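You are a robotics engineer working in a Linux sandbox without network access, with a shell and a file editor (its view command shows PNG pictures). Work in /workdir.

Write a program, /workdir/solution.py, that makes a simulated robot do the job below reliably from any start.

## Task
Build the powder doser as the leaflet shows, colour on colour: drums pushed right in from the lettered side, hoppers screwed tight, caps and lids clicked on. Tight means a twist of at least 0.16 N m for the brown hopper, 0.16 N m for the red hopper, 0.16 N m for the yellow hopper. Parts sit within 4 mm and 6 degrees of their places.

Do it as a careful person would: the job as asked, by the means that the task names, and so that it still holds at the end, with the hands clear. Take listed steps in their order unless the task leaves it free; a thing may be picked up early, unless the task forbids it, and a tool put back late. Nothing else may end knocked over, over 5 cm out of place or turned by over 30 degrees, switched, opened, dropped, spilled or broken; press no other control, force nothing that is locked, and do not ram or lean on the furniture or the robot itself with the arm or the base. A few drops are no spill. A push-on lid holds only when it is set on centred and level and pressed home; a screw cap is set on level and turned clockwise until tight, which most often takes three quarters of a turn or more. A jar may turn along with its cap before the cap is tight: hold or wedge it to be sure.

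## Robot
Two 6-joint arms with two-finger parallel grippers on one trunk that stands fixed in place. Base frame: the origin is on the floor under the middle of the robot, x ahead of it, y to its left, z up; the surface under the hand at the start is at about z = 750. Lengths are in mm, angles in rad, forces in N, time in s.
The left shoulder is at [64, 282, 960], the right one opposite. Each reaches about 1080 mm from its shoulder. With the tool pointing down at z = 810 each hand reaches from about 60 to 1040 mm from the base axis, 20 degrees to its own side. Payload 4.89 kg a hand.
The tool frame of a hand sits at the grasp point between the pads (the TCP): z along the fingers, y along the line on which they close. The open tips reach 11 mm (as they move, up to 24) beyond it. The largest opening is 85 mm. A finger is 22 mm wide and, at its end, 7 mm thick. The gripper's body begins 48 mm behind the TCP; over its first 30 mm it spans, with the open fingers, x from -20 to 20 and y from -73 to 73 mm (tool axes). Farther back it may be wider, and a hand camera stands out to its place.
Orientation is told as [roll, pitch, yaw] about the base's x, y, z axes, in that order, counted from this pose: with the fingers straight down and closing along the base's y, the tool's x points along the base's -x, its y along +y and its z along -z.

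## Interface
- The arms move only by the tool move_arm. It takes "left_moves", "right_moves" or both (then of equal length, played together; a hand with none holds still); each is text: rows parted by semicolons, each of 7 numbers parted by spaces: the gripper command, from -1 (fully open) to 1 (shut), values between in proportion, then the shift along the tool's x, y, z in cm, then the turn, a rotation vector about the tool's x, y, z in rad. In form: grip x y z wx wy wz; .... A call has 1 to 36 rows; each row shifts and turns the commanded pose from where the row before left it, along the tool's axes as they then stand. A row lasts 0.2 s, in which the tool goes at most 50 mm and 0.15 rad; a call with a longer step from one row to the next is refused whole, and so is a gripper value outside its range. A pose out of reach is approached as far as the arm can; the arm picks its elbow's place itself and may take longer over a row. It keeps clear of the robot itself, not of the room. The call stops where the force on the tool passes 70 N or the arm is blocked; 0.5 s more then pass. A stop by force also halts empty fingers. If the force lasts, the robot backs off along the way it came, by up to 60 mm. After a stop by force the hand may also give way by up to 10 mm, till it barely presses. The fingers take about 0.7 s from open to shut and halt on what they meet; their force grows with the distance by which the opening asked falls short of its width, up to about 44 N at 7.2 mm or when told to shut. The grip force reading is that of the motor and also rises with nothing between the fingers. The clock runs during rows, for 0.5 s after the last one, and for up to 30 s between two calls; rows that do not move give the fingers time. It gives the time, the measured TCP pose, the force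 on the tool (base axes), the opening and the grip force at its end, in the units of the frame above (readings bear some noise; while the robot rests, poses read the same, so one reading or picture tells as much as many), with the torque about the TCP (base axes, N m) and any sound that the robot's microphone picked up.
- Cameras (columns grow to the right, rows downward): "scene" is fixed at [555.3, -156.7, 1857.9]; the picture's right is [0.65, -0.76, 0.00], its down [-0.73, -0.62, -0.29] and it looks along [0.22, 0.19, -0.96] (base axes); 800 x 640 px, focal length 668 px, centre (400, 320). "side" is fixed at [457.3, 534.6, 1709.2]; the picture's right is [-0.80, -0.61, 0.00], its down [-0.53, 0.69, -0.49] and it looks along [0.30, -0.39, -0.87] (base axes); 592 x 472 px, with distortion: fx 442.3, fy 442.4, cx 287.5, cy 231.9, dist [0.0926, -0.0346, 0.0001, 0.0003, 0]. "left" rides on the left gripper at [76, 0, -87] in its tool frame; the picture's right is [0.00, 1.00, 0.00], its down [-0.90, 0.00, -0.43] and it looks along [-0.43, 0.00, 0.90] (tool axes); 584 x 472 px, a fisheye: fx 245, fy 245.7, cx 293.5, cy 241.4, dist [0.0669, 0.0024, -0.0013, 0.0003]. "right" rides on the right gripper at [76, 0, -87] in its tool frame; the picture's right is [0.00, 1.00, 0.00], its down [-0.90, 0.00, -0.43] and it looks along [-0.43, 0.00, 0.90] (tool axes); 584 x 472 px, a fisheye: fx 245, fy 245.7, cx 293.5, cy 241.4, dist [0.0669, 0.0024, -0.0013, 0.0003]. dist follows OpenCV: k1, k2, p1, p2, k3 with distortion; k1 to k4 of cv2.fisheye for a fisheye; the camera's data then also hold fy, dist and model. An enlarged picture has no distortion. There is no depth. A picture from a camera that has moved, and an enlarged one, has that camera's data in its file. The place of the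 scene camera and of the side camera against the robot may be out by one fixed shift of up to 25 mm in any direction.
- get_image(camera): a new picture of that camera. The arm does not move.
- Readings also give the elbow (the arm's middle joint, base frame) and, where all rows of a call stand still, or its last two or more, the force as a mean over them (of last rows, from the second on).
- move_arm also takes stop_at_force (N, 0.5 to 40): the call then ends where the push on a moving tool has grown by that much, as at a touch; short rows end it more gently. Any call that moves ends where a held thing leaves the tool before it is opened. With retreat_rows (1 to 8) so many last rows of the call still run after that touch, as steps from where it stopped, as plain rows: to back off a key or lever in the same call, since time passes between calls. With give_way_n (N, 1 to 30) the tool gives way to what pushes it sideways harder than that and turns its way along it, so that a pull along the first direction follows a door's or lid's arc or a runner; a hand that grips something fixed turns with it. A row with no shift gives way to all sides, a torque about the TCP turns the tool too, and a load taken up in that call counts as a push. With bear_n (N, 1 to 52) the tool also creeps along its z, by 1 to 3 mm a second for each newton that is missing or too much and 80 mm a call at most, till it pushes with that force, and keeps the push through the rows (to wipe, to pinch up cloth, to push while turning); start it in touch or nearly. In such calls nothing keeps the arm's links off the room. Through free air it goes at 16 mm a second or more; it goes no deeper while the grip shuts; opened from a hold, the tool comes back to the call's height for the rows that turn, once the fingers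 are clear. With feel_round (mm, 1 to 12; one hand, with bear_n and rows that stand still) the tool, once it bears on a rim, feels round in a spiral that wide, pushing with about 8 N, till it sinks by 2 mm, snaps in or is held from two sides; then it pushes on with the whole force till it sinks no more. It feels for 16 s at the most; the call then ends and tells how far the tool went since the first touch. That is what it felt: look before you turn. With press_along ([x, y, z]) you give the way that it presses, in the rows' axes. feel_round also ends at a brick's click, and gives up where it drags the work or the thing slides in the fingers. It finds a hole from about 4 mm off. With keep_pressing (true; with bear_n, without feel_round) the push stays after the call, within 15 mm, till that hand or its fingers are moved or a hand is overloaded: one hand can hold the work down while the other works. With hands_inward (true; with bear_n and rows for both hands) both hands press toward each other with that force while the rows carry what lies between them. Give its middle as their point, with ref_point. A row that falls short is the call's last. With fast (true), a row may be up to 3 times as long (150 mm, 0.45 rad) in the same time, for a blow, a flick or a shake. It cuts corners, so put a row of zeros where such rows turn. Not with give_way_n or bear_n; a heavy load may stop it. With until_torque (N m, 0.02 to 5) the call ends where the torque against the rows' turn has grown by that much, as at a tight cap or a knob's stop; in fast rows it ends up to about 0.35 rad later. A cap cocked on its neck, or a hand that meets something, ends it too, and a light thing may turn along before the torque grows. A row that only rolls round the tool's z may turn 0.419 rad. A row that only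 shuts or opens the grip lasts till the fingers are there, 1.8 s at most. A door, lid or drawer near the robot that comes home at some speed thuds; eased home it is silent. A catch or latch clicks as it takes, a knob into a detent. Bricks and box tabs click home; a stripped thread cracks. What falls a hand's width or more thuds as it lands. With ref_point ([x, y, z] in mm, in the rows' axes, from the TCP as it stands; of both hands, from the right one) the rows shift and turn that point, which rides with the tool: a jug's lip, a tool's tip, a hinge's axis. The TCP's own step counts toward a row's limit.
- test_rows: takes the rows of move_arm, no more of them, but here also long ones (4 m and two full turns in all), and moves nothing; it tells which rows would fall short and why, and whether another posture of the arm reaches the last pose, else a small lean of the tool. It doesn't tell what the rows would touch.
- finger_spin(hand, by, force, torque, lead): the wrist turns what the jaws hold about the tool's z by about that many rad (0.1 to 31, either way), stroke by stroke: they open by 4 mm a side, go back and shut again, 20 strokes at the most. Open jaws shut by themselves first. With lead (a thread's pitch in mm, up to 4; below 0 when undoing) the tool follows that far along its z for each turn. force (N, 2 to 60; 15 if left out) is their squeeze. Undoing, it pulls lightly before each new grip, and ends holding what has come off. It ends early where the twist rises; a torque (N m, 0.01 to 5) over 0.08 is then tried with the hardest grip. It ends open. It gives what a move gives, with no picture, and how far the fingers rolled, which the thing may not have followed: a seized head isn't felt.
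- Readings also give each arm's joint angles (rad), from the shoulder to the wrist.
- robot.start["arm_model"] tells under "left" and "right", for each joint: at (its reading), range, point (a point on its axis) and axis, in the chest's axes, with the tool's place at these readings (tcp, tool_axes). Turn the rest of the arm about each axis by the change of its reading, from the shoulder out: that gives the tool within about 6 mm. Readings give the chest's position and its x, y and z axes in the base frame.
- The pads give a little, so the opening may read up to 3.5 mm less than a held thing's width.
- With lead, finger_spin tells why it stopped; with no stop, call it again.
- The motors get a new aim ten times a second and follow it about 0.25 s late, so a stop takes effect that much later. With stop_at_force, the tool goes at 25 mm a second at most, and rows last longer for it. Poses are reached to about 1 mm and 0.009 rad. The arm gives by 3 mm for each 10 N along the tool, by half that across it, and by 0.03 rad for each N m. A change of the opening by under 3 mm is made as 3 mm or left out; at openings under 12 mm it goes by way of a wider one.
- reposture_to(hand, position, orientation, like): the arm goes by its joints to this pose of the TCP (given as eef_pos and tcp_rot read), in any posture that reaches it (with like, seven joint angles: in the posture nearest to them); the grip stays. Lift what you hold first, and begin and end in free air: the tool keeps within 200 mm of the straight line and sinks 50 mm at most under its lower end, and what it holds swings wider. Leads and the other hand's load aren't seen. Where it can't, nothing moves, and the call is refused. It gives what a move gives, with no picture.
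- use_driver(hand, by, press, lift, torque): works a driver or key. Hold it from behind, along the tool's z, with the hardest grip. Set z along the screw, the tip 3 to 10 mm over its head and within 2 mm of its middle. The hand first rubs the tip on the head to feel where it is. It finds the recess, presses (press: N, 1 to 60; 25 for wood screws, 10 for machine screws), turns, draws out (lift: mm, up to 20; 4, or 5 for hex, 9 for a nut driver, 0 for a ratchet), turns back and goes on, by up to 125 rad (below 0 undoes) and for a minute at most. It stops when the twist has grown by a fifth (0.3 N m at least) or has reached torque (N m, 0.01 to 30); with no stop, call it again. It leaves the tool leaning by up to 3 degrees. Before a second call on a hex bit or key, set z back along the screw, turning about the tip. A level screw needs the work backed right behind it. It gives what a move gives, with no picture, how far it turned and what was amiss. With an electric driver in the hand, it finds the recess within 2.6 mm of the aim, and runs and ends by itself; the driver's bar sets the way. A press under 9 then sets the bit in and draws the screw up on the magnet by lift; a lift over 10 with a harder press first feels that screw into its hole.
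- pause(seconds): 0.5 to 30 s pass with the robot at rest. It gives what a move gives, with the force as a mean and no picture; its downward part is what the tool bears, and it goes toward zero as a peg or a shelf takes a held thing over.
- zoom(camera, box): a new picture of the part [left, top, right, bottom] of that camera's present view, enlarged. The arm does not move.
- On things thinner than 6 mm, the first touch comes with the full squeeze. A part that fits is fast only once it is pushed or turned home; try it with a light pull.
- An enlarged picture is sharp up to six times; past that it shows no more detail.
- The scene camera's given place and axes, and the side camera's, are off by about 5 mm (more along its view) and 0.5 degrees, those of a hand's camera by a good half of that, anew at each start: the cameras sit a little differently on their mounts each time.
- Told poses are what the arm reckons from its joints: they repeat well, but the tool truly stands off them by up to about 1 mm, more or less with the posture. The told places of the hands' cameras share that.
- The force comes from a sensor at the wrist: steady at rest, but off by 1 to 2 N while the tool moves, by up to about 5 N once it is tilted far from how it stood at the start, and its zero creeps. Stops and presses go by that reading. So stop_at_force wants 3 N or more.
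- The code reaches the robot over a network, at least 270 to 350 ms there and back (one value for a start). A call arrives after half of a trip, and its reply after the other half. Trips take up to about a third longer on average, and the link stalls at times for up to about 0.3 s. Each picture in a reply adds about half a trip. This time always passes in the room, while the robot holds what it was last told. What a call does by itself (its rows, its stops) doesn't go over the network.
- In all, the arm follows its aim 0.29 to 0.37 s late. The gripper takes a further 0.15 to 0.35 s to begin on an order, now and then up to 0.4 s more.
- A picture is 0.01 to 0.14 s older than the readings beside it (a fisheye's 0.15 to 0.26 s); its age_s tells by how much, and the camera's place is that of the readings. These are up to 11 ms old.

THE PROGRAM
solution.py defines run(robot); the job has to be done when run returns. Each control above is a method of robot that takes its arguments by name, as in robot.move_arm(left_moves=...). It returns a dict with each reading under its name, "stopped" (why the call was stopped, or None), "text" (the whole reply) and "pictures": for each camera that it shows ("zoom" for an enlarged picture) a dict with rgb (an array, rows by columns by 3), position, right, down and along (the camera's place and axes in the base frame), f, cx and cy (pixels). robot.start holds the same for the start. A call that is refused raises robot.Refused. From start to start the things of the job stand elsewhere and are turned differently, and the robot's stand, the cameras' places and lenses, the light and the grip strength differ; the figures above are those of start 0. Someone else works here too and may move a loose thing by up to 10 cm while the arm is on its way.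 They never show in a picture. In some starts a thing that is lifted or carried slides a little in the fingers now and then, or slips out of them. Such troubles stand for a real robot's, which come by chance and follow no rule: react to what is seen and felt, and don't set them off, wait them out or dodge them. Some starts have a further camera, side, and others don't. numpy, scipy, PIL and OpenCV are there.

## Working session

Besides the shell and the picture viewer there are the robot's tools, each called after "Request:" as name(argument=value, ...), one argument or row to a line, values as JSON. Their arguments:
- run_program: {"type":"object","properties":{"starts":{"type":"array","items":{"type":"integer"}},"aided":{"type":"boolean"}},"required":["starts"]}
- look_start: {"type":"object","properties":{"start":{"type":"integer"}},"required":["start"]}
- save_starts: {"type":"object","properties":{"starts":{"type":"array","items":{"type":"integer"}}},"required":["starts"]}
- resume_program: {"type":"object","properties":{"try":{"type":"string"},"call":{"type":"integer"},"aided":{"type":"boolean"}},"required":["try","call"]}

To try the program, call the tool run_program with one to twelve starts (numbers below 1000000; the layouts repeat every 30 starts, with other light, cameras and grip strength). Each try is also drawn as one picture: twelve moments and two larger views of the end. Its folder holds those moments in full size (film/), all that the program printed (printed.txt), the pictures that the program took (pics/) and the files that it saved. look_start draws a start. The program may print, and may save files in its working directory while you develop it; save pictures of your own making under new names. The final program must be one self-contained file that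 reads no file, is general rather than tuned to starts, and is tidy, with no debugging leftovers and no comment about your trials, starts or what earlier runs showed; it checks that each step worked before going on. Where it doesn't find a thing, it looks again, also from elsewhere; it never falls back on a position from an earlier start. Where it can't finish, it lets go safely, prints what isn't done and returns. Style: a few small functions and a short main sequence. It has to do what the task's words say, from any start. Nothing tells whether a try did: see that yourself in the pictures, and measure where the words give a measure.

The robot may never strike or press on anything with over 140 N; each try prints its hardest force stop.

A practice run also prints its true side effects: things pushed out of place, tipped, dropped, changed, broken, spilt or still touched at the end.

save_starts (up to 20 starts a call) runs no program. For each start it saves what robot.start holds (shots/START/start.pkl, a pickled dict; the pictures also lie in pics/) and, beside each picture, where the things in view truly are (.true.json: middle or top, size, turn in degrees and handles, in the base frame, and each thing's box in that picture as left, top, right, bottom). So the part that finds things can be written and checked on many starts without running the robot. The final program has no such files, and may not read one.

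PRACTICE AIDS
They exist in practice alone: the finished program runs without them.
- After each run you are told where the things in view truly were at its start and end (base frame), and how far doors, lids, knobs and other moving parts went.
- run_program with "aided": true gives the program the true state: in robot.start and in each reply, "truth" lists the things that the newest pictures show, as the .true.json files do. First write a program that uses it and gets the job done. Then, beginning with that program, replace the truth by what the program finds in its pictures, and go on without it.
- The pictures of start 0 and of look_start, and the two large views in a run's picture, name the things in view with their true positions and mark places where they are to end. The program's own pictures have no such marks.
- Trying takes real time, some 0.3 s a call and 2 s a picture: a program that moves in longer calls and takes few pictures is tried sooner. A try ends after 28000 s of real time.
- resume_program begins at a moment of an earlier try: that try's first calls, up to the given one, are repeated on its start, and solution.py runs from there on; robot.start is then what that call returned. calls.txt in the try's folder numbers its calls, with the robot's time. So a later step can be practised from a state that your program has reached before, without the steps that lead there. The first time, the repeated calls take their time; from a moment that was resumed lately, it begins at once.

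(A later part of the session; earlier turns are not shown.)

Request:
run_program(
  starts=[154,303,425,547,611,735,858,923,1046,1199],
)

```text
start 154: the program ran to its end; ended at 2727 s after 1181 calls; force stops 0; side effects: none; picture: runs/053_start154/film.png
truly, at the start (base frame, mm): doser plinth middle [845.0, 50.0, 758.0], turned -90.0 degrees; doser bridge middle [963.0, 52.0, 758.0], turned -89.0 degrees; beech upright middle [955.0, 265.0, 813.0], turned -90.0 degrees; beech upright middle [955.0, -165.0, 813.0], turned -90.0 degrees; portion cup middle [729.0, 182.0, 768.0], turned 24.0 degrees; brown valve housing middle [706.0, 53.0, 779.0], turned 129.0 degrees; dosing drum middle [778.0, 314.0, 772.0], turned -59.0 degrees; portion cup middle [974.0, 532.0, 768.0], turned 83.0 degrees; red valve housing middle [690.0, -129.0, 779.0], turned -124.0 degrees; dosing drum middle [766.0, -151.0, 772.0], turned -146.0 degrees; portion cup middle [665.0, -317.0, 768.0], turned 91.0 degrees; yellow valve housing middle [748.0, -436.0, 779.0], turned -22.0 degrees; dosing drum middle [755.0, -295.0, 776.0], turned -90.0 degrees; black locking cap middle [981.0, 397.0, 768.0], turned -123.0 degrees; black locking cap middle [1054.0, -240.0, 758.0], turned 125.0 degrees; brown hopper middle [870.0, 517.0, 780.0], turned 135.0 degrees
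truly, at the end (base frame, mm): doser plinth middle [809.0, 50.0, 758.0], turned -90.0 degrees; doser bridge middle [810.0, 50.0, 844.0], turned -90.0 degrees; beech upright middle [810.0, 196.0, 809.0], turned -90.0 degrees; beech upright middle [809.0, -95.0, 809.0], turned -90.0 degrees; portion cup middle [809.0, 50.0, 774.0], turned 22.0 degrees; brown valve housing middle [810.0, 135.0, 866.0], turned -90.0 degrees; dosing drum middle [798.0, 135.0, 868.0], turned -90.0 degrees; portion cup middle [809.0, 136.0, 774.0], turned 98.0 degrees; red valve housing middle [810.0, 50.0, 866.0], turned -90.0 degrees; dosing drum middle [797.0, 50.0, 868.0], turned -90.0 degrees; portion cup middle [809.0, -35.0, 774.0], turned 129.0 degrees; yellow valve housing middle [810.0, -35.0, 866.0], turned -90.0 degrees; dosing drum middle [799.0, -35.0, 868.0], turned -90.0 degrees; black locking cap middle [810.0, 196.0, 861.0], turned -10.0 degrees; black locking cap middle [809.0, -95.0, 861.0], turned 137.0 degrees; brown hopper middle [810.0, 135.0, 925.0], turned -60.0 degrees
Mishap: the cup is not where it was
Mishap: the brown housing slipped out of the fingers
Mishap: the brown lid slipped out of the fingers
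The doser is built.

start 303: the program ran to its end; ended at 2995 s after 1259 calls; force stops 0; side effects: none; picture: runs/053_start303/film.png
truly, at the start (base frame, mm): doser plinth middle [767.0, 6.0, 758.0], turned -92.0 degrees; doser bridge middle [875.0, 0.0, 758.0], turned -90.0 degrees; beech upright middle [848.0, 234.0, 813.0], turned -92.0 degrees; beech upright middle [833.0, -226.0, 813.0], turned -88.0 degrees; portion cup middle [613.0, 492.0, 768.0], turned 4.0 degrees; brown valve housing middle [871.0, 488.0, 779.0], turned 131.0 degrees; dosing drum middle [651.0, 335.0, 776.0], turned -92.0 degrees; portion cup middle [842.0, 396.0, 778.0], turned 53.0 degrees; red valve housing middle [784.0, -342.0, 789.0], turned -114.0 degrees; dosing drum middle [583.0, -301.0, 767.0], turned -84.0 degrees; portion cup middle [617.0, -197.0, 774.0], turned -144.0 degrees; yellow valve housing middle [954.0, -297.0, 779.0], turned -3.0 degrees; dosing drum middle [639.0, -364.0, 776.0], turned -88.0 degrees; black locking cap middle [929.0, 313.0, 758.0], turned 89.0 degrees; black locking cap middle [884.0, -300.0, 758.0], turned 68.0 degrees; brown hopper middle [952.0, 413.0, 778.0], turned 124.0 degrees
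truly, at the end (base frame, mm): doser plinth middle [767.0, 6.0, 758.0], turned -92.0 degrees; doser bridge middle [768.0, 5.0, 844.0], turned -92.0 degrees; beech upright middle [773.0, 150.0, 809.0], turned -92.0 degrees; beech upright middle [761.0, -140.0, 809.0], turned -92.0 degrees; portion cup middle [771.0, 90.0, 774.0], turned -41.0 degrees; brown valve housing middle [771.0, 90.0, 866.0], turned -92.0 degrees; dosing drum middle [759.0, 90.0, 868.0], turned 88.0 degrees; portion cup middle [767.0, 6.0, 774.0], turned 30.0 degrees; red valve housing middle [768.0, 5.0, 866.0], turned -92.0 degrees; dosing drum middle [757.0, 6.0, 868.0], turned -92.0 degrees; portion cup middle [764.0, -80.0, 774.0], turned 171.0 degrees; yellow valve housing middle [764.0, -80.0, 866.0], turned -92.0 degrees; dosing drum middle [753.0, -80.0, 868.0], turned -92.0 degrees; black locking cap middle [773.0, 150.0, 861.0], turned 111.0 degrees; black locking cap middle [761.0, -140.0, 861.0], turned -3.0 degrees; brown hopper middle [771.0, 90.0, 925.0], turned 2.0 degrees
Mishap: the fingers missed the cup and shut to 0 mm
Mishap: the upright was sliding out of the fingers
Mishap: the cap slipped out of the fingers
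Mishap: the drum slipped out of the fingers
Mishap: the red hopper slipped out of the fingers
Mishap: the brown hopper slipped out of the fingers
The doser is built.

start 425: the program ran to its end; ended at 2266 s after 926 calls; force stops 0; side effects: none; picture: runs/053_start425/film.png
truly, at the start (base frame, mm): doser plinth middle [726.0, 52.0, 758.0], turned -85.0 degrees; doser bridge middle [865.0, 43.0, 758.0], turned -88.0 degrees; beech upright middle [838.0, 270.0, 813.0], turned -93.0 degrees; beech upright middle [855.0, -165.0, 813.0], turned -90.0 degrees; portion cup middle [604.0, 24.0, 768.0], turned -106.0 degrees; brown valve housing middle [758.0, 487.0, 789.0], turned 89.0 degrees; dosing drum middle [644.0, 376.0, 776.0], turned -93.0 degrees; portion cup middle [588.0, 196.0, 768.0], turned 171.0 degrees; red valve housing middle [942.0, -253.0, 779.0], turned 144.0 degrees; dosing drum middle [599.0, -164.0, 762.0], turned -26.0 degrees; portion cup middle [716.0, -168.0, 778.0], turned 2.0 degrees; yellow valve housing middle [946.0, -336.0, 779.0], turned -100.0 degrees; dosing drum middle [570.0, -276.0, 762.0], turned 9.0 degrees; black locking cap middle [928.0, 456.0, 758.0], turned 158.0 degrees; black locking cap middle [794.0, -161.0, 768.0], turned 96.0 degrees; brown hopper middle [867.0, 518.0, 778.0], turned 61.0 degrees
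truly, at the end (base frame, mm): doser plinth middle [726.0, 52.0, 758.0], turned -85.0 degrees; doser bridge middle [726.0, 51.0, 844.0], turned -85.0 degrees; beech upright middle [713.0, 196.0, 809.0], turned -85.0 degrees; beech upright middle [739.0, -93.0, 809.0], turned -85.0 degrees; portion cup middle [726.0, 51.0, 774.0], turned -112.0 degrees; brown valve housing middle [718.0, 136.0, 866.0], turned -85.0 degrees; dosing drum middle [705.0, 134.0, 868.0], turned -85.0 degrees; portion cup middle [718.0, 136.0, 774.0], turned 157.0 degrees; red valve housing middle [726.0, 51.0, 866.0], turned -85.0 degrees; dosing drum middle [714.0, 50.0, 868.0], turned -85.0 degrees; portion cup middle [734.0, -33.0, 774.0], turned 27.0 degrees; yellow valve housing middle [733.0, -34.0, 866.0], turned -86.0 degrees; dosing drum middle [722.0, -35.0, 868.0], turned -86.0 degrees; black locking cap middle [713.0, 196.0, 861.0], turned -145.0 degrees; black locking cap middle [739.0, -93.0, 861.0], turned 142.0 degrees; brown hopper middle [718.0, 136.0, 925.0], turned -4.0 degrees
The doser is built.

start 547: the program ran to its end; ended at 2334 s after 952 calls; force stops 0; side effects: none; picture: runs/053_start547/film.png
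truly, at the start (base frame, mm): doser plinth middle [739.0, -46.0, 758.0], turned -93.0 degrees; doser bridge middle [880.0, -45.0, 758.0], turned -93.0 degrees; beech upright middle [842.0, 174.0, 813.0], turned -89.0 degrees; beech upright middle [855.0, -265.0, 813.0], turned -90.0 degrees; portion cup middle [571.0, 152.0, 768.0], turned 122.0 degrees; brown valve housing middle [658.0, 207.0, 789.0], turned -167.0 degrees; dosing drum middle [702.0, 340.0, 772.0], turned -94.0 degrees; portion cup middle [769.0, 411.0, 774.0], turned -6.0 degrees; red valve housing middle [607.0, -43.0, 779.0], turned 174.0 degrees; dosing drum middle [655.0, -345.0, 776.0], turned -90.0 degrees; portion cup middle [592.0, -215.0, 768.0], turned 138.0 degrees; yellow valve housing middle [858.0, -339.0, 789.0], turned -174.0 degrees; dosing drum middle [655.0, -395.0, 776.0], turned -90.0 degrees; black locking cap middle [843.0, 268.0, 768.0], turned 99.0 degrees; black locking cap middle [938.0, -370.0, 758.0], turned -159.0 degrees; brown hopper middle [872.0, 430.0, 780.0], turned 65.0 degrees
truly, at the end (base frame, mm): doser plinth middle [739.0, -46.0, 758.0], turned -93.0 degrees; doser bridge middle [739.0, -46.0, 844.0], turned -93.0 degrees; beech upright middle [747.0, 99.0, 809.0], turned -93.0 degrees; beech upright middle [731.0, -191.0, 809.0], turned -93.0 degrees; portion cup middle [739.0, -46.0, 774.0], turned 116.0 degrees; brown valve housing middle [744.0, 39.0, 866.0], turned -93.0 degrees; dosing drum middle [732.0, 39.0, 868.0], turned -93.0 degrees; portion cup middle [743.0, 39.0, 774.0], turned -98.0 degrees; red valve housing middle [739.0, -46.0, 866.0], turned -95.0 degrees; dosing drum middle [727.0, -45.0, 868.0], turned -95.0 degrees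; portion cup middle [734.0, -130.0, 774.0], turned 162.0 degrees; yellow valve housing middle [734.0, -131.0, 866.0], turned -95.0 degrees; dosing drum middle [722.0, -129.0, 868.0], turned -95.0 degrees; black locking cap middle [747.0, 99.0, 861.0], turned 86.0 degrees; black locking cap middle [731.0, -191.0, 861.0], turned 169.0 degrees; brown hopper middle [744.0, 39.0, 925.0], turned 56.0 degrees
Mishap: the brown hopper slipped out of the fingers
The doser is built.

start 611: the program ran to its end; ended at 2678 s after 1143 calls; force stops 0; side effects: none; picture: runs/053_start611/film.png
truly, at the start (base frame, mm): doser plinth middle [724.0, 103.0, 758.0], turned -87.0 degrees; doser bridge middle [871.0, 100.0, 758.0], turned -89.0 degrees; beech upright middle [855.0, 315.0, 813.0], turned -90.0 degrees; beech upright middle [863.0, -110.0, 813.0], turned -90.0 degrees; portion cup middle [590.0, 189.0, 768.0], turned 57.0 degrees; brown valve housing middle [931.0, 486.0, 779.0], turned -89.0 degrees; dosing drum middle [656.0, 410.0, 776.0], turned -90.0 degrees; portion cup middle [622.0, 589.0, 768.0], turned -148.0 degrees; red valve housing middle [555.0, -273.0, 779.0], turned -79.0 degrees; dosing drum middle [574.0, -139.0, 762.0], turned 8.0 degrees; portion cup middle [630.0, -388.0, 768.0], turned 45.0 degrees; yellow valve housing middle [616.0, -20.0, 779.0], turned 164.0 degrees; dosing drum middle [664.0, -240.0, 776.0], turned -90.0 degrees; black locking cap middle [887.0, 419.0, 768.0], turned 20.0 degrees; black locking cap middle [789.0, -188.0, 768.0], turned -150.0 degrees; brown hopper middle [828.0, 567.0, 778.0], turned 111.0 degrees
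truly, at the end (base frame, mm): doser plinth middle [724.0, 103.0, 758.0], turned -87.0 degrees; doser bridge middle [724.0, 103.0, 844.0], turned -87.0 degrees; beech upright middle [716.0, 248.0, 809.0], turned -87.0 degrees; beech upright middle [732.0, -42.0, 809.0], turned -87.0 degrees; portion cup middle [724.0, 103.0, 774.0], turned 56.0 degrees; brown valve housing middle [719.0, 187.0, 866.0], turned -88.0 degrees; dosing drum middle [707.0, 187.0, 868.0], turned -88.0 degrees; portion cup middle [719.0, 189.0, 774.0], turned 153.0 degrees; red valve housing middle [725.0, 102.0, 866.0], turned -87.0 degrees; dosing drum middle [713.0, 102.0, 868.0], turned -87.0 degrees; portion cup middle [729.0, 18.0, 774.0], turned 82.0 degrees; yellow valve housing middle [730.0, 18.0, 866.0], turned -87.0 degrees; dosing drum middle [718.0, 18.0, 868.0], turned -87.0 degrees; black locking cap middle [716.0, 248.0, 861.0], turned -45.0 degrees; black locking cap middle [732.0, -42.0, 861.0], turned -56.0 degrees; brown hopper middle [719.0, 187.0, 925.0], turned -89.0 degrees
Mishap: the bridge slipped out of the fingers
Mishap: the red housing slipped out of the fingers
Mishap: the yellow lid slipped out of the fingers
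The doser is built.

start 735: the program ran to its end; ended at 2339 s after 955 calls; force stops 0; side effects: none; picture: runs/053_start735/film.png
truly, at the start (base frame, mm): doser plinth middle [745.0, 50.0, 758.0], turned -90.0 degrees; doser bridge middle [881.0, 59.0, 758.0], turned -93.0 degrees; beech upright middle [840.0, 281.0, 813.0], turned -93.0 degrees; beech upright middle [860.0, -180.0, 813.0], turned -95.0 degrees; portion cup middle [566.0, 189.0, 768.0], turned -145.0 degrees; brown valve housing middle [631.0, -13.0, 779.0], turned -31.0 degrees; dosing drum middle [683.0, 420.0, 772.0], turned -171.0 degrees; portion cup middle [761.0, 501.0, 778.0], turned 142.0 degrees; red valve housing middle [952.0, -302.0, 779.0], turned -111.0 degrees; dosing drum middle [654.0, -241.0, 776.0], turned -95.0 degrees; portion cup middle [723.0, -169.0, 778.0], turned -80.0 degrees; yellow valve housing middle [562.0, -185.0, 779.0], turned 97.0 degrees; dosing drum middle [649.0, -290.0, 776.0], turned -95.0 degrees; black locking cap middle [815.0, 378.0, 768.0], turned 35.0 degrees; black locking cap middle [796.0, -258.0, 768.0], turned 15.0 degrees; brown hopper middle [867.0, 472.0, 788.0], turned 157.0 degrees
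truly, at the end (base frame, mm): doser plinth middle [745.0, 50.0, 758.0], turned -90.0 degrees; doser bridge middle [745.0, 50.0, 844.0], turned -90.0 degrees; beech upright middle [745.0, 195.0, 809.0], turned -90.0 degrees; beech upright middle [745.0, -95.0, 809.0], turned -90.0 degrees; portion cup middle [745.0, 50.0, 774.0], turned -155.0 degrees; brown valve housing middle [746.0, 135.0, 866.0], turned -88.0 degrees; dosing drum middle [734.0, 135.0, 868.0], turned -88.0 degrees; portion cup middle [745.0, 135.0, 774.0], turned 82.0 degrees; red valve housing middle [745.0, 50.0, 866.0], turned -92.0 degrees; dosing drum middle [734.0, 50.0, 868.0], turned -92.0 degrees; portion cup middle [745.0, -35.0, 774.0], turned -69.0 degrees; yellow valve housing middle [745.0, -35.0, 866.0], turned -90.0 degrees; dosing drum middle [733.0, -35.0, 868.0], turned -90.0 degrees; black locking cap middle [745.0, 195.0, 861.0], turned -25.0 degrees; black locking cap middle [745.0, -95.0, 861.0], turned 32.0 degrees; brown hopper middle [746.0, 135.0, 925.0], turned -28.0 degrees
The doser is built.

start 858: the program ran to its end; ended at 2584 s after 1049 calls; force stops 0; side effects: none; picture: runs/053_start858/film.png
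truly, at the start (base frame, mm): doser plinth middle [782.0, 102.0, 758.0], turned -88.0 degrees; doser bridge middle [921.0, 112.0, 758.0], turned -90.0 degrees; beech upright middle [905.0, 315.0, 813.0], turned -90.0 degrees; beech upright middle [905.0, -115.0, 813.0], turned -90.0 degrees; portion cup middle [627.0, 216.0, 768.0], turned -122.0 degrees; brown valve housing middle [875.0, 385.0, 789.0], turned 86.0 degrees; dosing drum middle [706.0, 410.0, 776.0], turned -90.0 degrees; portion cup middle [629.0, 309.0, 768.0], turned 108.0 degrees; red valve housing middle [613.0, -266.0, 779.0], turned -50.0 degrees; dosing drum middle [704.0, -153.0, 772.0], turned -165.0 degrees; portion cup middle [613.0, -170.0, 768.0], turned -47.0 degrees; yellow valve housing middle [675.0, -61.0, 779.0], turned -7.0 degrees; dosing drum middle [705.0, -245.0, 776.0], turned -90.0 degrees; black locking cap middle [953.0, 425.0, 758.0], turned -79.0 degrees; black locking cap middle [935.0, -190.0, 768.0], turned 159.0 degrees; brown hopper middle [992.0, 496.0, 778.0], turned 92.0 degrees
truly, at the end (base frame, mm): doser plinth middle [782.0, 102.0, 758.0], turned -88.0 degrees; doser bridge middle [783.0, 102.0, 844.0], turned -88.0 degrees; beech upright middle [777.0, 247.0, 809.0], turned -88.0 degrees; beech upright middle [788.0, -43.0, 809.0], turned -88.0 degrees; portion cup middle [782.0, 103.0, 774.0], turned -124.0 degrees; brown valve housing middle [780.0, 187.0, 866.0], turned -89.0 degrees; dosing drum middle [769.0, 187.0, 868.0], turned -89.0 degrees; portion cup middle [779.0, 187.0, 774.0], turned 82.0 degrees; red valve housing middle [784.0, 102.0, 866.0], turned -88.0 degrees; dosing drum middle [772.0, 102.0, 868.0], turned -88.0 degrees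; portion cup middle [785.0, 18.0, 774.0], turned -48.0 degrees; yellow valve housing middle [787.0, 17.0, 866.0], turned -88.0 degrees; dosing drum middle [776.0, 17.0, 868.0], turned -88.0 degrees; black locking cap middle [777.0, 247.0, 861.0], turned 156.0 degrees; black locking cap middle [788.0, -43.0, 861.0], turned 72.0 degrees; brown hopper middle [780.0, 187.0, 925.0], turned -32.0 degrees
The doser is built.

start 923: the program ran to its end; ended at 2285 s after 966 calls; force stops 0; side effects: none; picture: runs/053_start923/film.png
truly, at the start (base frame, mm): doser plinth middle [760.0, -98.0, 758.0], turned -92.0 degrees; doser bridge middle [869.0, -97.0, 758.0], turned -90.0 degrees; beech upright middle [855.0, 115.0, 813.0], turned -90.0 degrees; beech upright middle [877.0, -310.0, 813.0], turned -89.0 degrees; portion cup middle [624.0, -129.0, 768.0], turned 61.0 degrees; brown valve housing middle [926.0, 158.0, 779.0], turned 90.0 degrees; dosing drum middle [640.0, 294.0, 772.0], turned -55.0 degrees; portion cup middle [856.0, 180.0, 778.0], turned -69.0 degrees; red valve housing middle [800.0, -386.0, 789.0], turned -87.0 degrees; dosing drum middle [558.0, -370.0, 762.0], turned 51.0 degrees; portion cup middle [680.0, -340.0, 778.0], turned 14.0 degrees; yellow valve housing middle [930.0, -371.0, 779.0], turned -96.0 degrees; dosing drum middle [679.0, -443.0, 776.0], turned -89.0 degrees; black locking cap middle [928.0, 249.0, 758.0], turned -132.0 degrees; black locking cap middle [909.0, -422.0, 768.0], turned 16.0 degrees; brown hopper middle [948.0, 305.0, 778.0], turned -64.0 degrees
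truly, at the end (base frame, mm): doser plinth middle [760.0, -98.0, 758.0], turned -92.0 degrees; doser bridge middle [760.0, -99.0, 844.0], turned -92.0 degrees; beech upright middle [765.0, 47.0, 809.0], turned -92.0 degrees; beech upright middle [756.0, -244.0, 809.0], turned -92.0 degrees; portion cup middle [760.0, -98.0, 774.0], turned 67.0 degrees; brown valve housing middle [763.0, -13.0, 866.0], turned -92.0 degrees; dosing drum middle [750.0, -13.0, 868.0], turned -92.0 degrees; portion cup middle [764.0, -14.0, 774.0], turned -51.0 degrees; red valve housing middle [760.0, -99.0, 866.0], turned -93.0 degrees; dosing drum middle [747.0, -98.0, 868.0], turned -93.0 degrees; portion cup middle [758.0, -183.0, 774.0], turned 84.0 degrees; yellow valve housing middle [757.0, -183.0, 866.0], turned -93.0 degrees; dosing drum middle [744.0, -183.0, 868.0], turned -93.0 degrees; black locking cap middle [765.0, 47.0, 861.0], turned -173.0 degrees; black locking cap middle [756.0, -244.0, 861.0], turned -76.0 degrees; brown hopper middle [763.0, -13.0, 925.0], turned -1.0 degrees
The doser is built.

start 1046: the program ran to its end; ended at 2452 s after 1035 calls; force stops 0; side effects: none; picture: runs/053_start1046/film.png
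truly, at the start (base frame, mm): doser plinth middle [809.0, 48.0, 758.0], turned -91.0 degrees; doser bridge middle [925.0, 50.0, 758.0], turned -90.0 degrees; beech upright middle [914.0, 268.0, 813.0], turned -91.0 degrees; beech upright middle [905.0, -165.0, 813.0], turned -90.0 degrees; portion cup middle [628.0, 174.0, 768.0], turned -109.0 degrees; brown valve housing middle [925.0, 323.0, 789.0], turned 148.0 degrees; dosing drum middle [753.0, 253.0, 772.0], turned -87.0 degrees; portion cup middle [659.0, 259.0, 773.0], turned 84.0 degrees; red valve housing middle [689.0, -95.0, 779.0], turned -57.0 degrees; dosing drum middle [779.0, -175.0, 772.0], turned 42.0 degrees; portion cup middle [670.0, 22.0, 768.0], turned 12.0 degrees; yellow valve housing middle [619.0, -338.0, 779.0], turned 20.0 degrees; dosing drum middle [705.0, -295.0, 776.0], turned -90.0 degrees; black locking cap middle [945.0, 377.0, 768.0], turned 176.0 degrees; black locking cap middle [834.0, -229.0, 768.0], turned 78.0 degrees; brown hopper middle [949.0, 434.0, 788.0], turned -5.0 degrees
truly, at the end (base frame, mm): doser plinth middle [808.0, 48.0, 758.0], turned -91.0 degrees; doser bridge middle [808.0, 47.0, 844.0], turned -91.0 degrees; beech upright middle [811.0, 193.0, 809.0], turned -91.0 degrees; beech upright middle [805.0, -98.0, 809.0], turned -91.0 degrees; portion cup middle [809.0, 48.0, 774.0], turned -109.0 degrees; brown valve housing middle [810.0, 132.0, 866.0], turned -92.0 degrees; dosing drum middle [797.0, 133.0, 868.0], turned -92.0 degrees; portion cup middle [810.0, 132.0, 774.0], turned 74.0 degrees; red valve housing middle [807.0, 47.0, 866.0], turned -91.0 degrees; dosing drum middle [796.0, 47.0, 868.0], turned -91.0 degrees; portion cup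 middle [807.0, -37.0, 774.0], turned -4.0 degrees; yellow valve housing middle [805.0, -38.0, 866.0], turned -92.0 degrees; dosing drum middle [794.0, -37.0, 868.0], turned -92.0 degrees; black locking cap middle [811.0, 193.0, 861.0], turned 135.0 degrees; black locking cap middle [805.0, -98.0, 861.0], turned 100.0 degrees; brown hopper middle [810.0, 132.0, 925.0], turned -30.0 degrees
Mishap: the cup has shifted in the fingers
Mishap: the drum slipped out of the fingers
Mishap: the drum slipped out of the fingers
Mishap: the red hopper slipped out of the fingers
The doser is built.

start 1199: the program ran to its end; ended at 2420 s after 1011 calls; force stops 0; side effects: none; picture: runs/053_start1199/film.png
truly, at the start (base frame, mm): doser plinth middle [795.0, -50.0, 758.0], turned -90.0 degrees; doser bridge middle [919.0, -51.0, 758.0], turned -89.0 degrees; beech upright middle [881.0, 169.0, 813.0], turned -93.0 degrees; beech upright middle [908.0, -278.0, 813.0], turned -89.0 degrees; portion cup middle [654.0, 28.0, 768.0], turned 52.0 degrees; brown valve housing middle [669.0, 175.0, 789.0], turned 142.0 degrees; dosing drum middle [686.0, 273.0, 776.0], turned -93.0 degrees; portion cup middle [846.0, 355.0, 778.0], turned 23.0 degrees; red valve housing middle [1014.0, -359.0, 779.0], turned -164.0 degrees; dosing drum middle [698.0, -313.0, 772.0], turned -23.0 degrees; portion cup middle [823.0, -305.0, 778.0], turned 74.0 degrees; yellow valve housing middle [604.0, -242.0, 779.0], turned 161.0 degrees; dosing drum middle [687.0, -405.0, 772.0], turned -10.0 degrees; black locking cap middle [963.0, 302.0, 758.0], turned -28.0 degrees; black locking cap middle [928.0, -383.0, 768.0], turned 142.0 degrees; brown hopper middle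 [951.0, 452.0, 778.0], turned 101.0 degrees
truly, at the end (base frame, mm): doser plinth middle [794.0, -51.0, 758.0], turned -90.0 degrees; doser bridge middle [795.0, -51.0, 844.0], turned -89.0 degrees; beech upright middle [793.0, 94.0, 809.0], turned -90.0 degrees; beech upright middle [795.0, -196.0, 809.0], turned -90.0 degrees; portion cup middle [794.0, -51.0, 774.0], turned 41.0 degrees; brown valve housing middle [794.0, 34.0, 866.0], turned -90.0 degrees; dosing drum middle [782.0, 34.0, 868.0], turned -90.0 degrees; portion cup middle [794.0, 34.0, 774.0], turned -17.0 degrees; red valve housing middle [795.0, -51.0, 866.0], turned -90.0 degrees; dosing drum middle [783.0, -51.0, 868.0], turned -90.0 degrees; portion cup middle [795.0, -136.0, 774.0], turned 93.0 degrees; yellow valve housing middle [796.0, -136.0, 866.0], turned -90.0 degrees; dosing drum middle [784.0, -136.0, 868.0], turned -90.0 degrees; black locking cap middle [793.0, 94.0, 861.0], turned -80.0 degrees; black locking cap middle [795.0, -196.0, 861.0], turned -156.0 degrees; brown hopper middle [794.0, 34.0, 925.0], turned -102.0 degrees
The doser is built.
```

```bash
cd /workdir; cp solution.py dev/solution_053.py; cmp solution.py runs/053_start303/solution.py && echo same; ls runs/053_start303/film; python - <<'E'
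import glob,os,sys
sys.path.insert(0,'/workdir/dev')
from PIL import Image,ImageDraw
S=[154,303,425,547,611,735,858,923,1046,1199]
W=Image.new('RGB',(1600,1200))
for i,s in enumerate(S):
    f=sorted(glob.glob(f'/workdir/runs/053_start{s}/pics/*zoom.png'),key=lambda p:int(os.path.basename(p).split('_')[0]))
    im=Image.open(f[-1]).convert('RGB').resize((400,400));ImageDraw.Draw(im).text((4,4),str(s),fill=(0,255,0));W.paste(im,(i%4*400,i//4*400))
W.save('/tmp/m.png')
E
```

```text
same
00_0s.png
01_45s.png
02_137s.png
03_245s.png
04_414s.png
05_653s.png
06_1017s.png
07_1255s.png
08_1545s.png
09_1913s.png
10_2653s.png
11_2995s.png
```

View /tmp/m.png

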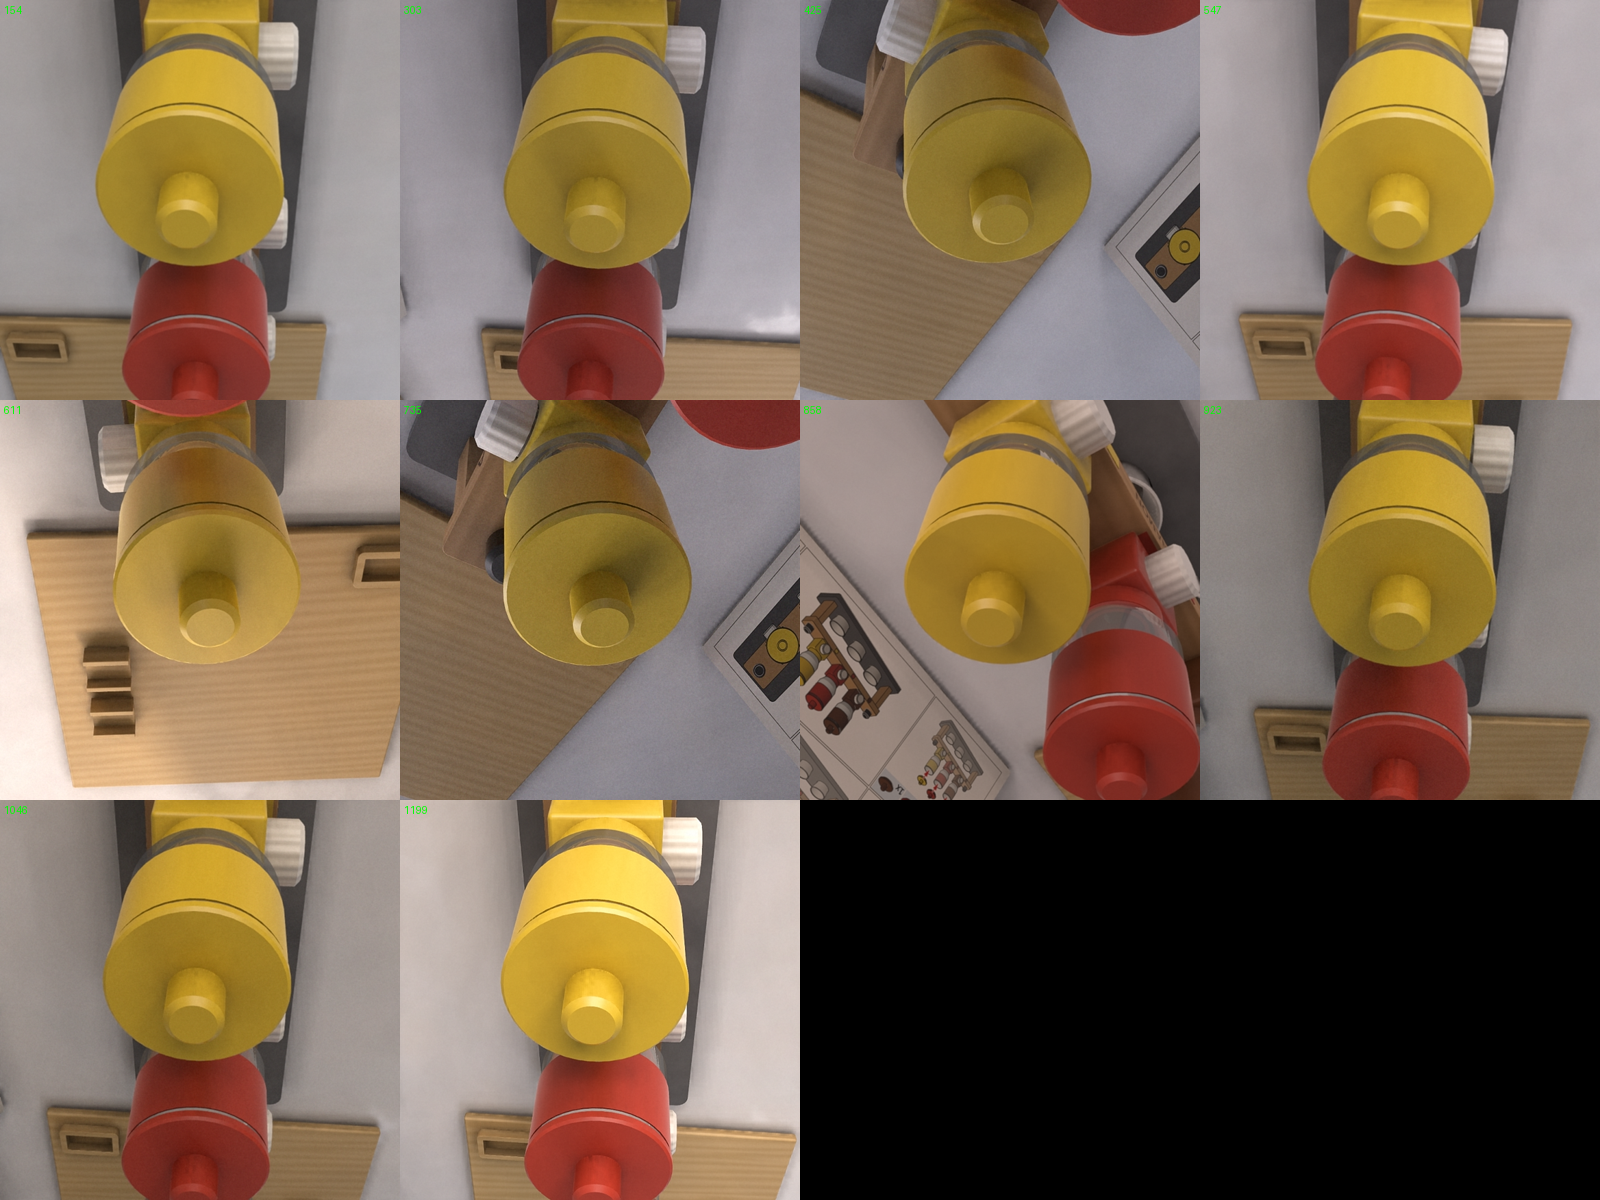

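View /workdir/runs/053_start303/film.png

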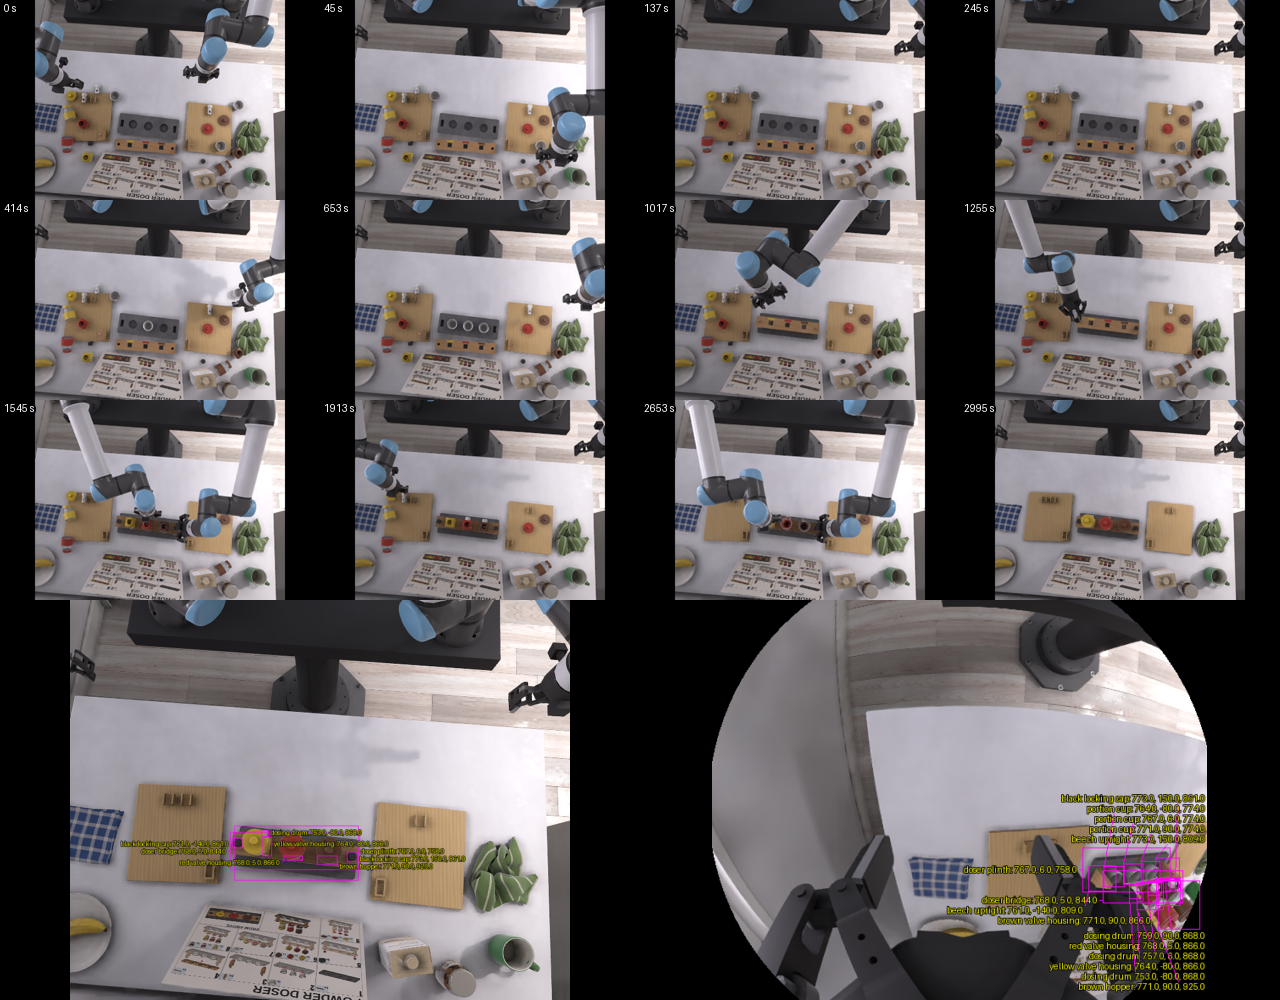

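```bash
cd /workdir && cmp solution.py dev/solution_053.py && echo same && wc -l solution.py && ls -d runs/053* && ls runs/053_start303 runs/053_start303/film
```

```text
same
2129 solution.py
runs/053_start1046
runs/053_start1199
runs/053_start154
runs/053_start303
runs/053_start425
runs/053_start547
runs/053_start611
runs/053_start735
runs/053_start858
runs/053_start923
runs/053_start303:
calls.txt
film
film.png
pics
printed.txt
solution.py

runs/053_start303/film:
00_0s.png
01_45s.png
02_137s.png
03_245s.png
04_414s.png
05_653s.png
06_1017s.png
07_1255s.png
08_1545s.png
09_1913s.png
10_2653s.png
11_2995s.png
```

```bash
cd /workdir && grep -n "def seat_efforts" -A45 dev/src/60_handling.py; ls dev dev/src
```

```text
17:def seat_efforts(bench, arm, part, grips, widths):
18-    """The effort of seating a part, for each of its seatings (rows) and each grip (columns)."""
19-    tools = part.goal(part.kind.proud) @ part.kind.seatings[:, None] @ grips
20-    cost = effort(bench, arm, tools, widths, bench.relief(part))
21-    if part.kind is DRUM:
22-        wrists = tools[..., :3, 3] - 200 * tools[..., :3, 2]
23-        cost += (np.maximum(arm.side * (bench.bridge.middle[1] - wrists[..., 1]) - 20, 0) / 15) ** 2
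24-        cost[1:] += 12 if part.tries == TRIES else 1.5  # pocket up, unless that has led to trouble
25-    return cost
26-
27-
28-def pick_efforts(bench, arm, part):
29-    grips, widths, drawbacks = part.kind.grips
30-    tools = part.pose @ np.array(part.kind.spins)[:, None] @ grips
31-    return effort(bench, arm, tools, widths, bench.relief(part)) + drawbacks
32-
33-
34-def plan(bench, part):
35-    """The first grip on the cheapest way to a part's seat; the costs of going on, by stance and by next grip."""
36-    (grips, widths, drawbacks), landings = part.kind.grips, part.kind.landings
37-    seats = np.array([seat_efforts(bench, arm, part, grips, widths).min(0) for arm in bench.arms])
38-    stances = stance_efforts(part.kind, grips, widths)
39-    detours, tipping = np.inf, landings != np.arange(len(landings))
40-    for _ in range(3):
41-        sequels = drawbacks + np.minimum(seats.min(0), detours)
42-        onward = REGRASP + tipping + (stances + sequels).min(1)[landings]
43-        detours = (stances + onward[:, None]).min(0)
44-    picks = np.array([pick_efforts(bench, arm, part) for arm in bench.arms])
45-    return bench.easiest(picks + np.minimum(seats, detours)[:, None]), onward, sequels
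46-
47-
48-def regrip_efforts(bench, kind, stance, places, sequels):
49-    """How much harder than from the best of them it is to go on with a part from each of these places."""
50-    (grips, widths, _), relief = kind.grips, bench.relief()
51-    best = np.argsort(stance_efforts(kind, grips, widths)[stance] + sequels)[:16]
52-    holds = np.array(kind.spins)[:, None] @ grips[best]
53-    tools = places[:, None] @ holds[lean(places[0] @ holds).argmin(0), range(len(best))]
54-    cost = np.min([effort(bench, arm, tools, widths[best], relief) + sequels[best] for arm in bench.arms], (0, 2))
55-    return np.clip(np.minimum(cost, 99) - min(cost.min(), 99), 0, 6)
56-
57-
58-# ---------------------------------------------------------------- picking and placing
59-
60-SLIDES = np.array([*(shift(x) for x in (0, 5, -5, 10, -10)), *(shift(z=z) for z in (-5, 5, 10, 15, 20, 26, 32)),
61-                   *(shift(z=14) @ turn(Y, a) @ shift(z=-14) for a in (0.15, -0.15, 0.3, -0.3, 0.5, -0.5))])
62-HOPS = np.array([[(0, 0), (1.5, 0), (-1.5, 0)], [(0, 0), (0, 1.5), (0, -1.5)], [(2, 2), (-2, 0), (1, -2)]])
dev:
base.py
build.py
cal.py
cands.py
dv.py
fixes.pkl
found
mock.py
models0.py
mont.py
off.py
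pics.py
rechart.py
resume_build.py
rz.py
s_slid.py
scene.py
solution_043.py
solution_053.py
src
src_033
src_034
src_039
src_041
src_042
src_043
src_045
src_046
src_047
src_053
sub.py
t_bore.py
t_cap.py
t_drop.py
t_find.py
t_hand.py
t_hem.py
t_hop.py
t_mask.py
t_over.py
t_stats.py
t_stereo.py
v_chart.py
v_charts.py
v_rec.py
x_dense.py
x_drag.py
x_drum.py
x_feel.py
x_head.py
x_nap.py
x_nap2.py

dev/src:
10_geom.py
20_solids.py
25_parts.py
30_arm.py
40_vision.py
45_stereo.py
50_map.py
55_bench.py
60_handling.py
65_finish.py
70_task.py
90_dev.py
```

```bash
cd /workdir && cat runs/053_start303/printed.txt | head -80; ls start0 start0/pics; cat start0/pics/000_scene.json | head -50; ls shots | head -40
```

```text
Mishap: the fingers missed the cup and shut to 0 mm
Mishap: the upright was sliding out of the fingers
Mishap: the cap slipped out of the fingers
Mishap: the drum slipped out of the fingers
Mishap: the red hopper slipped out of the fingers
Mishap: the brown hopper slipped out of the fingers
The doser is built.
start0:
pics

start0/pics:
000_left.json
000_left.png
000_right.json
000_right.png
000_scene.json
000_scene.png
000_side.json
000_side.png
{"position": [555.3, -156.7, 1857.9], "right": [0.6522, -0.758, 0.0], "down": [-0.7258, -0.6245, -0.2884], "along": [0.2186, 0.1881, -0.9575], "f": 668.2, "cx": 400.0, "cy": 320.0, "age_s": 0.088}0
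1
10
11
12
13
14
15
16
17
18
19
2
3
4
5
6
7
8
9
```

```bash
cd /workdir && python - <<'E'
from PIL import Image, ImageDraw
import glob
ims=[]
for s in (154,303,425,547,611,735,858,923,1046,1199):
    f=sorted(glob.glob(f'runs/053_start{s}/film/11_*.png'))[0]
    im=Image.open(f).convert('RGB'); print(s,im.size)
    ImageDraw.Draw(im).text((5,5),str(s),fill=(255,0,0))
    ims.append(im)
w,h=ims[0].size
for k,part in enumerate((ims[:6],ims[6:])):
    cols=3 if k==0 else 2
    M=Image.new('RGB',(w*cols,h*2))
    for i,im in enumerate(part): M.paste(im,((i%cols)*w,(i//cols)*h))
    M.save(f'/tmp/end_{k}.png')
E
```

```text
154 (640, 400)
303 (640, 400)
425 (640, 400)
547 (640, 400)
611 (640, 400)
735 (640, 400)
858 (640, 400)
923 (640, 400)
1046 (640, 400)
1199 (640, 400)
```

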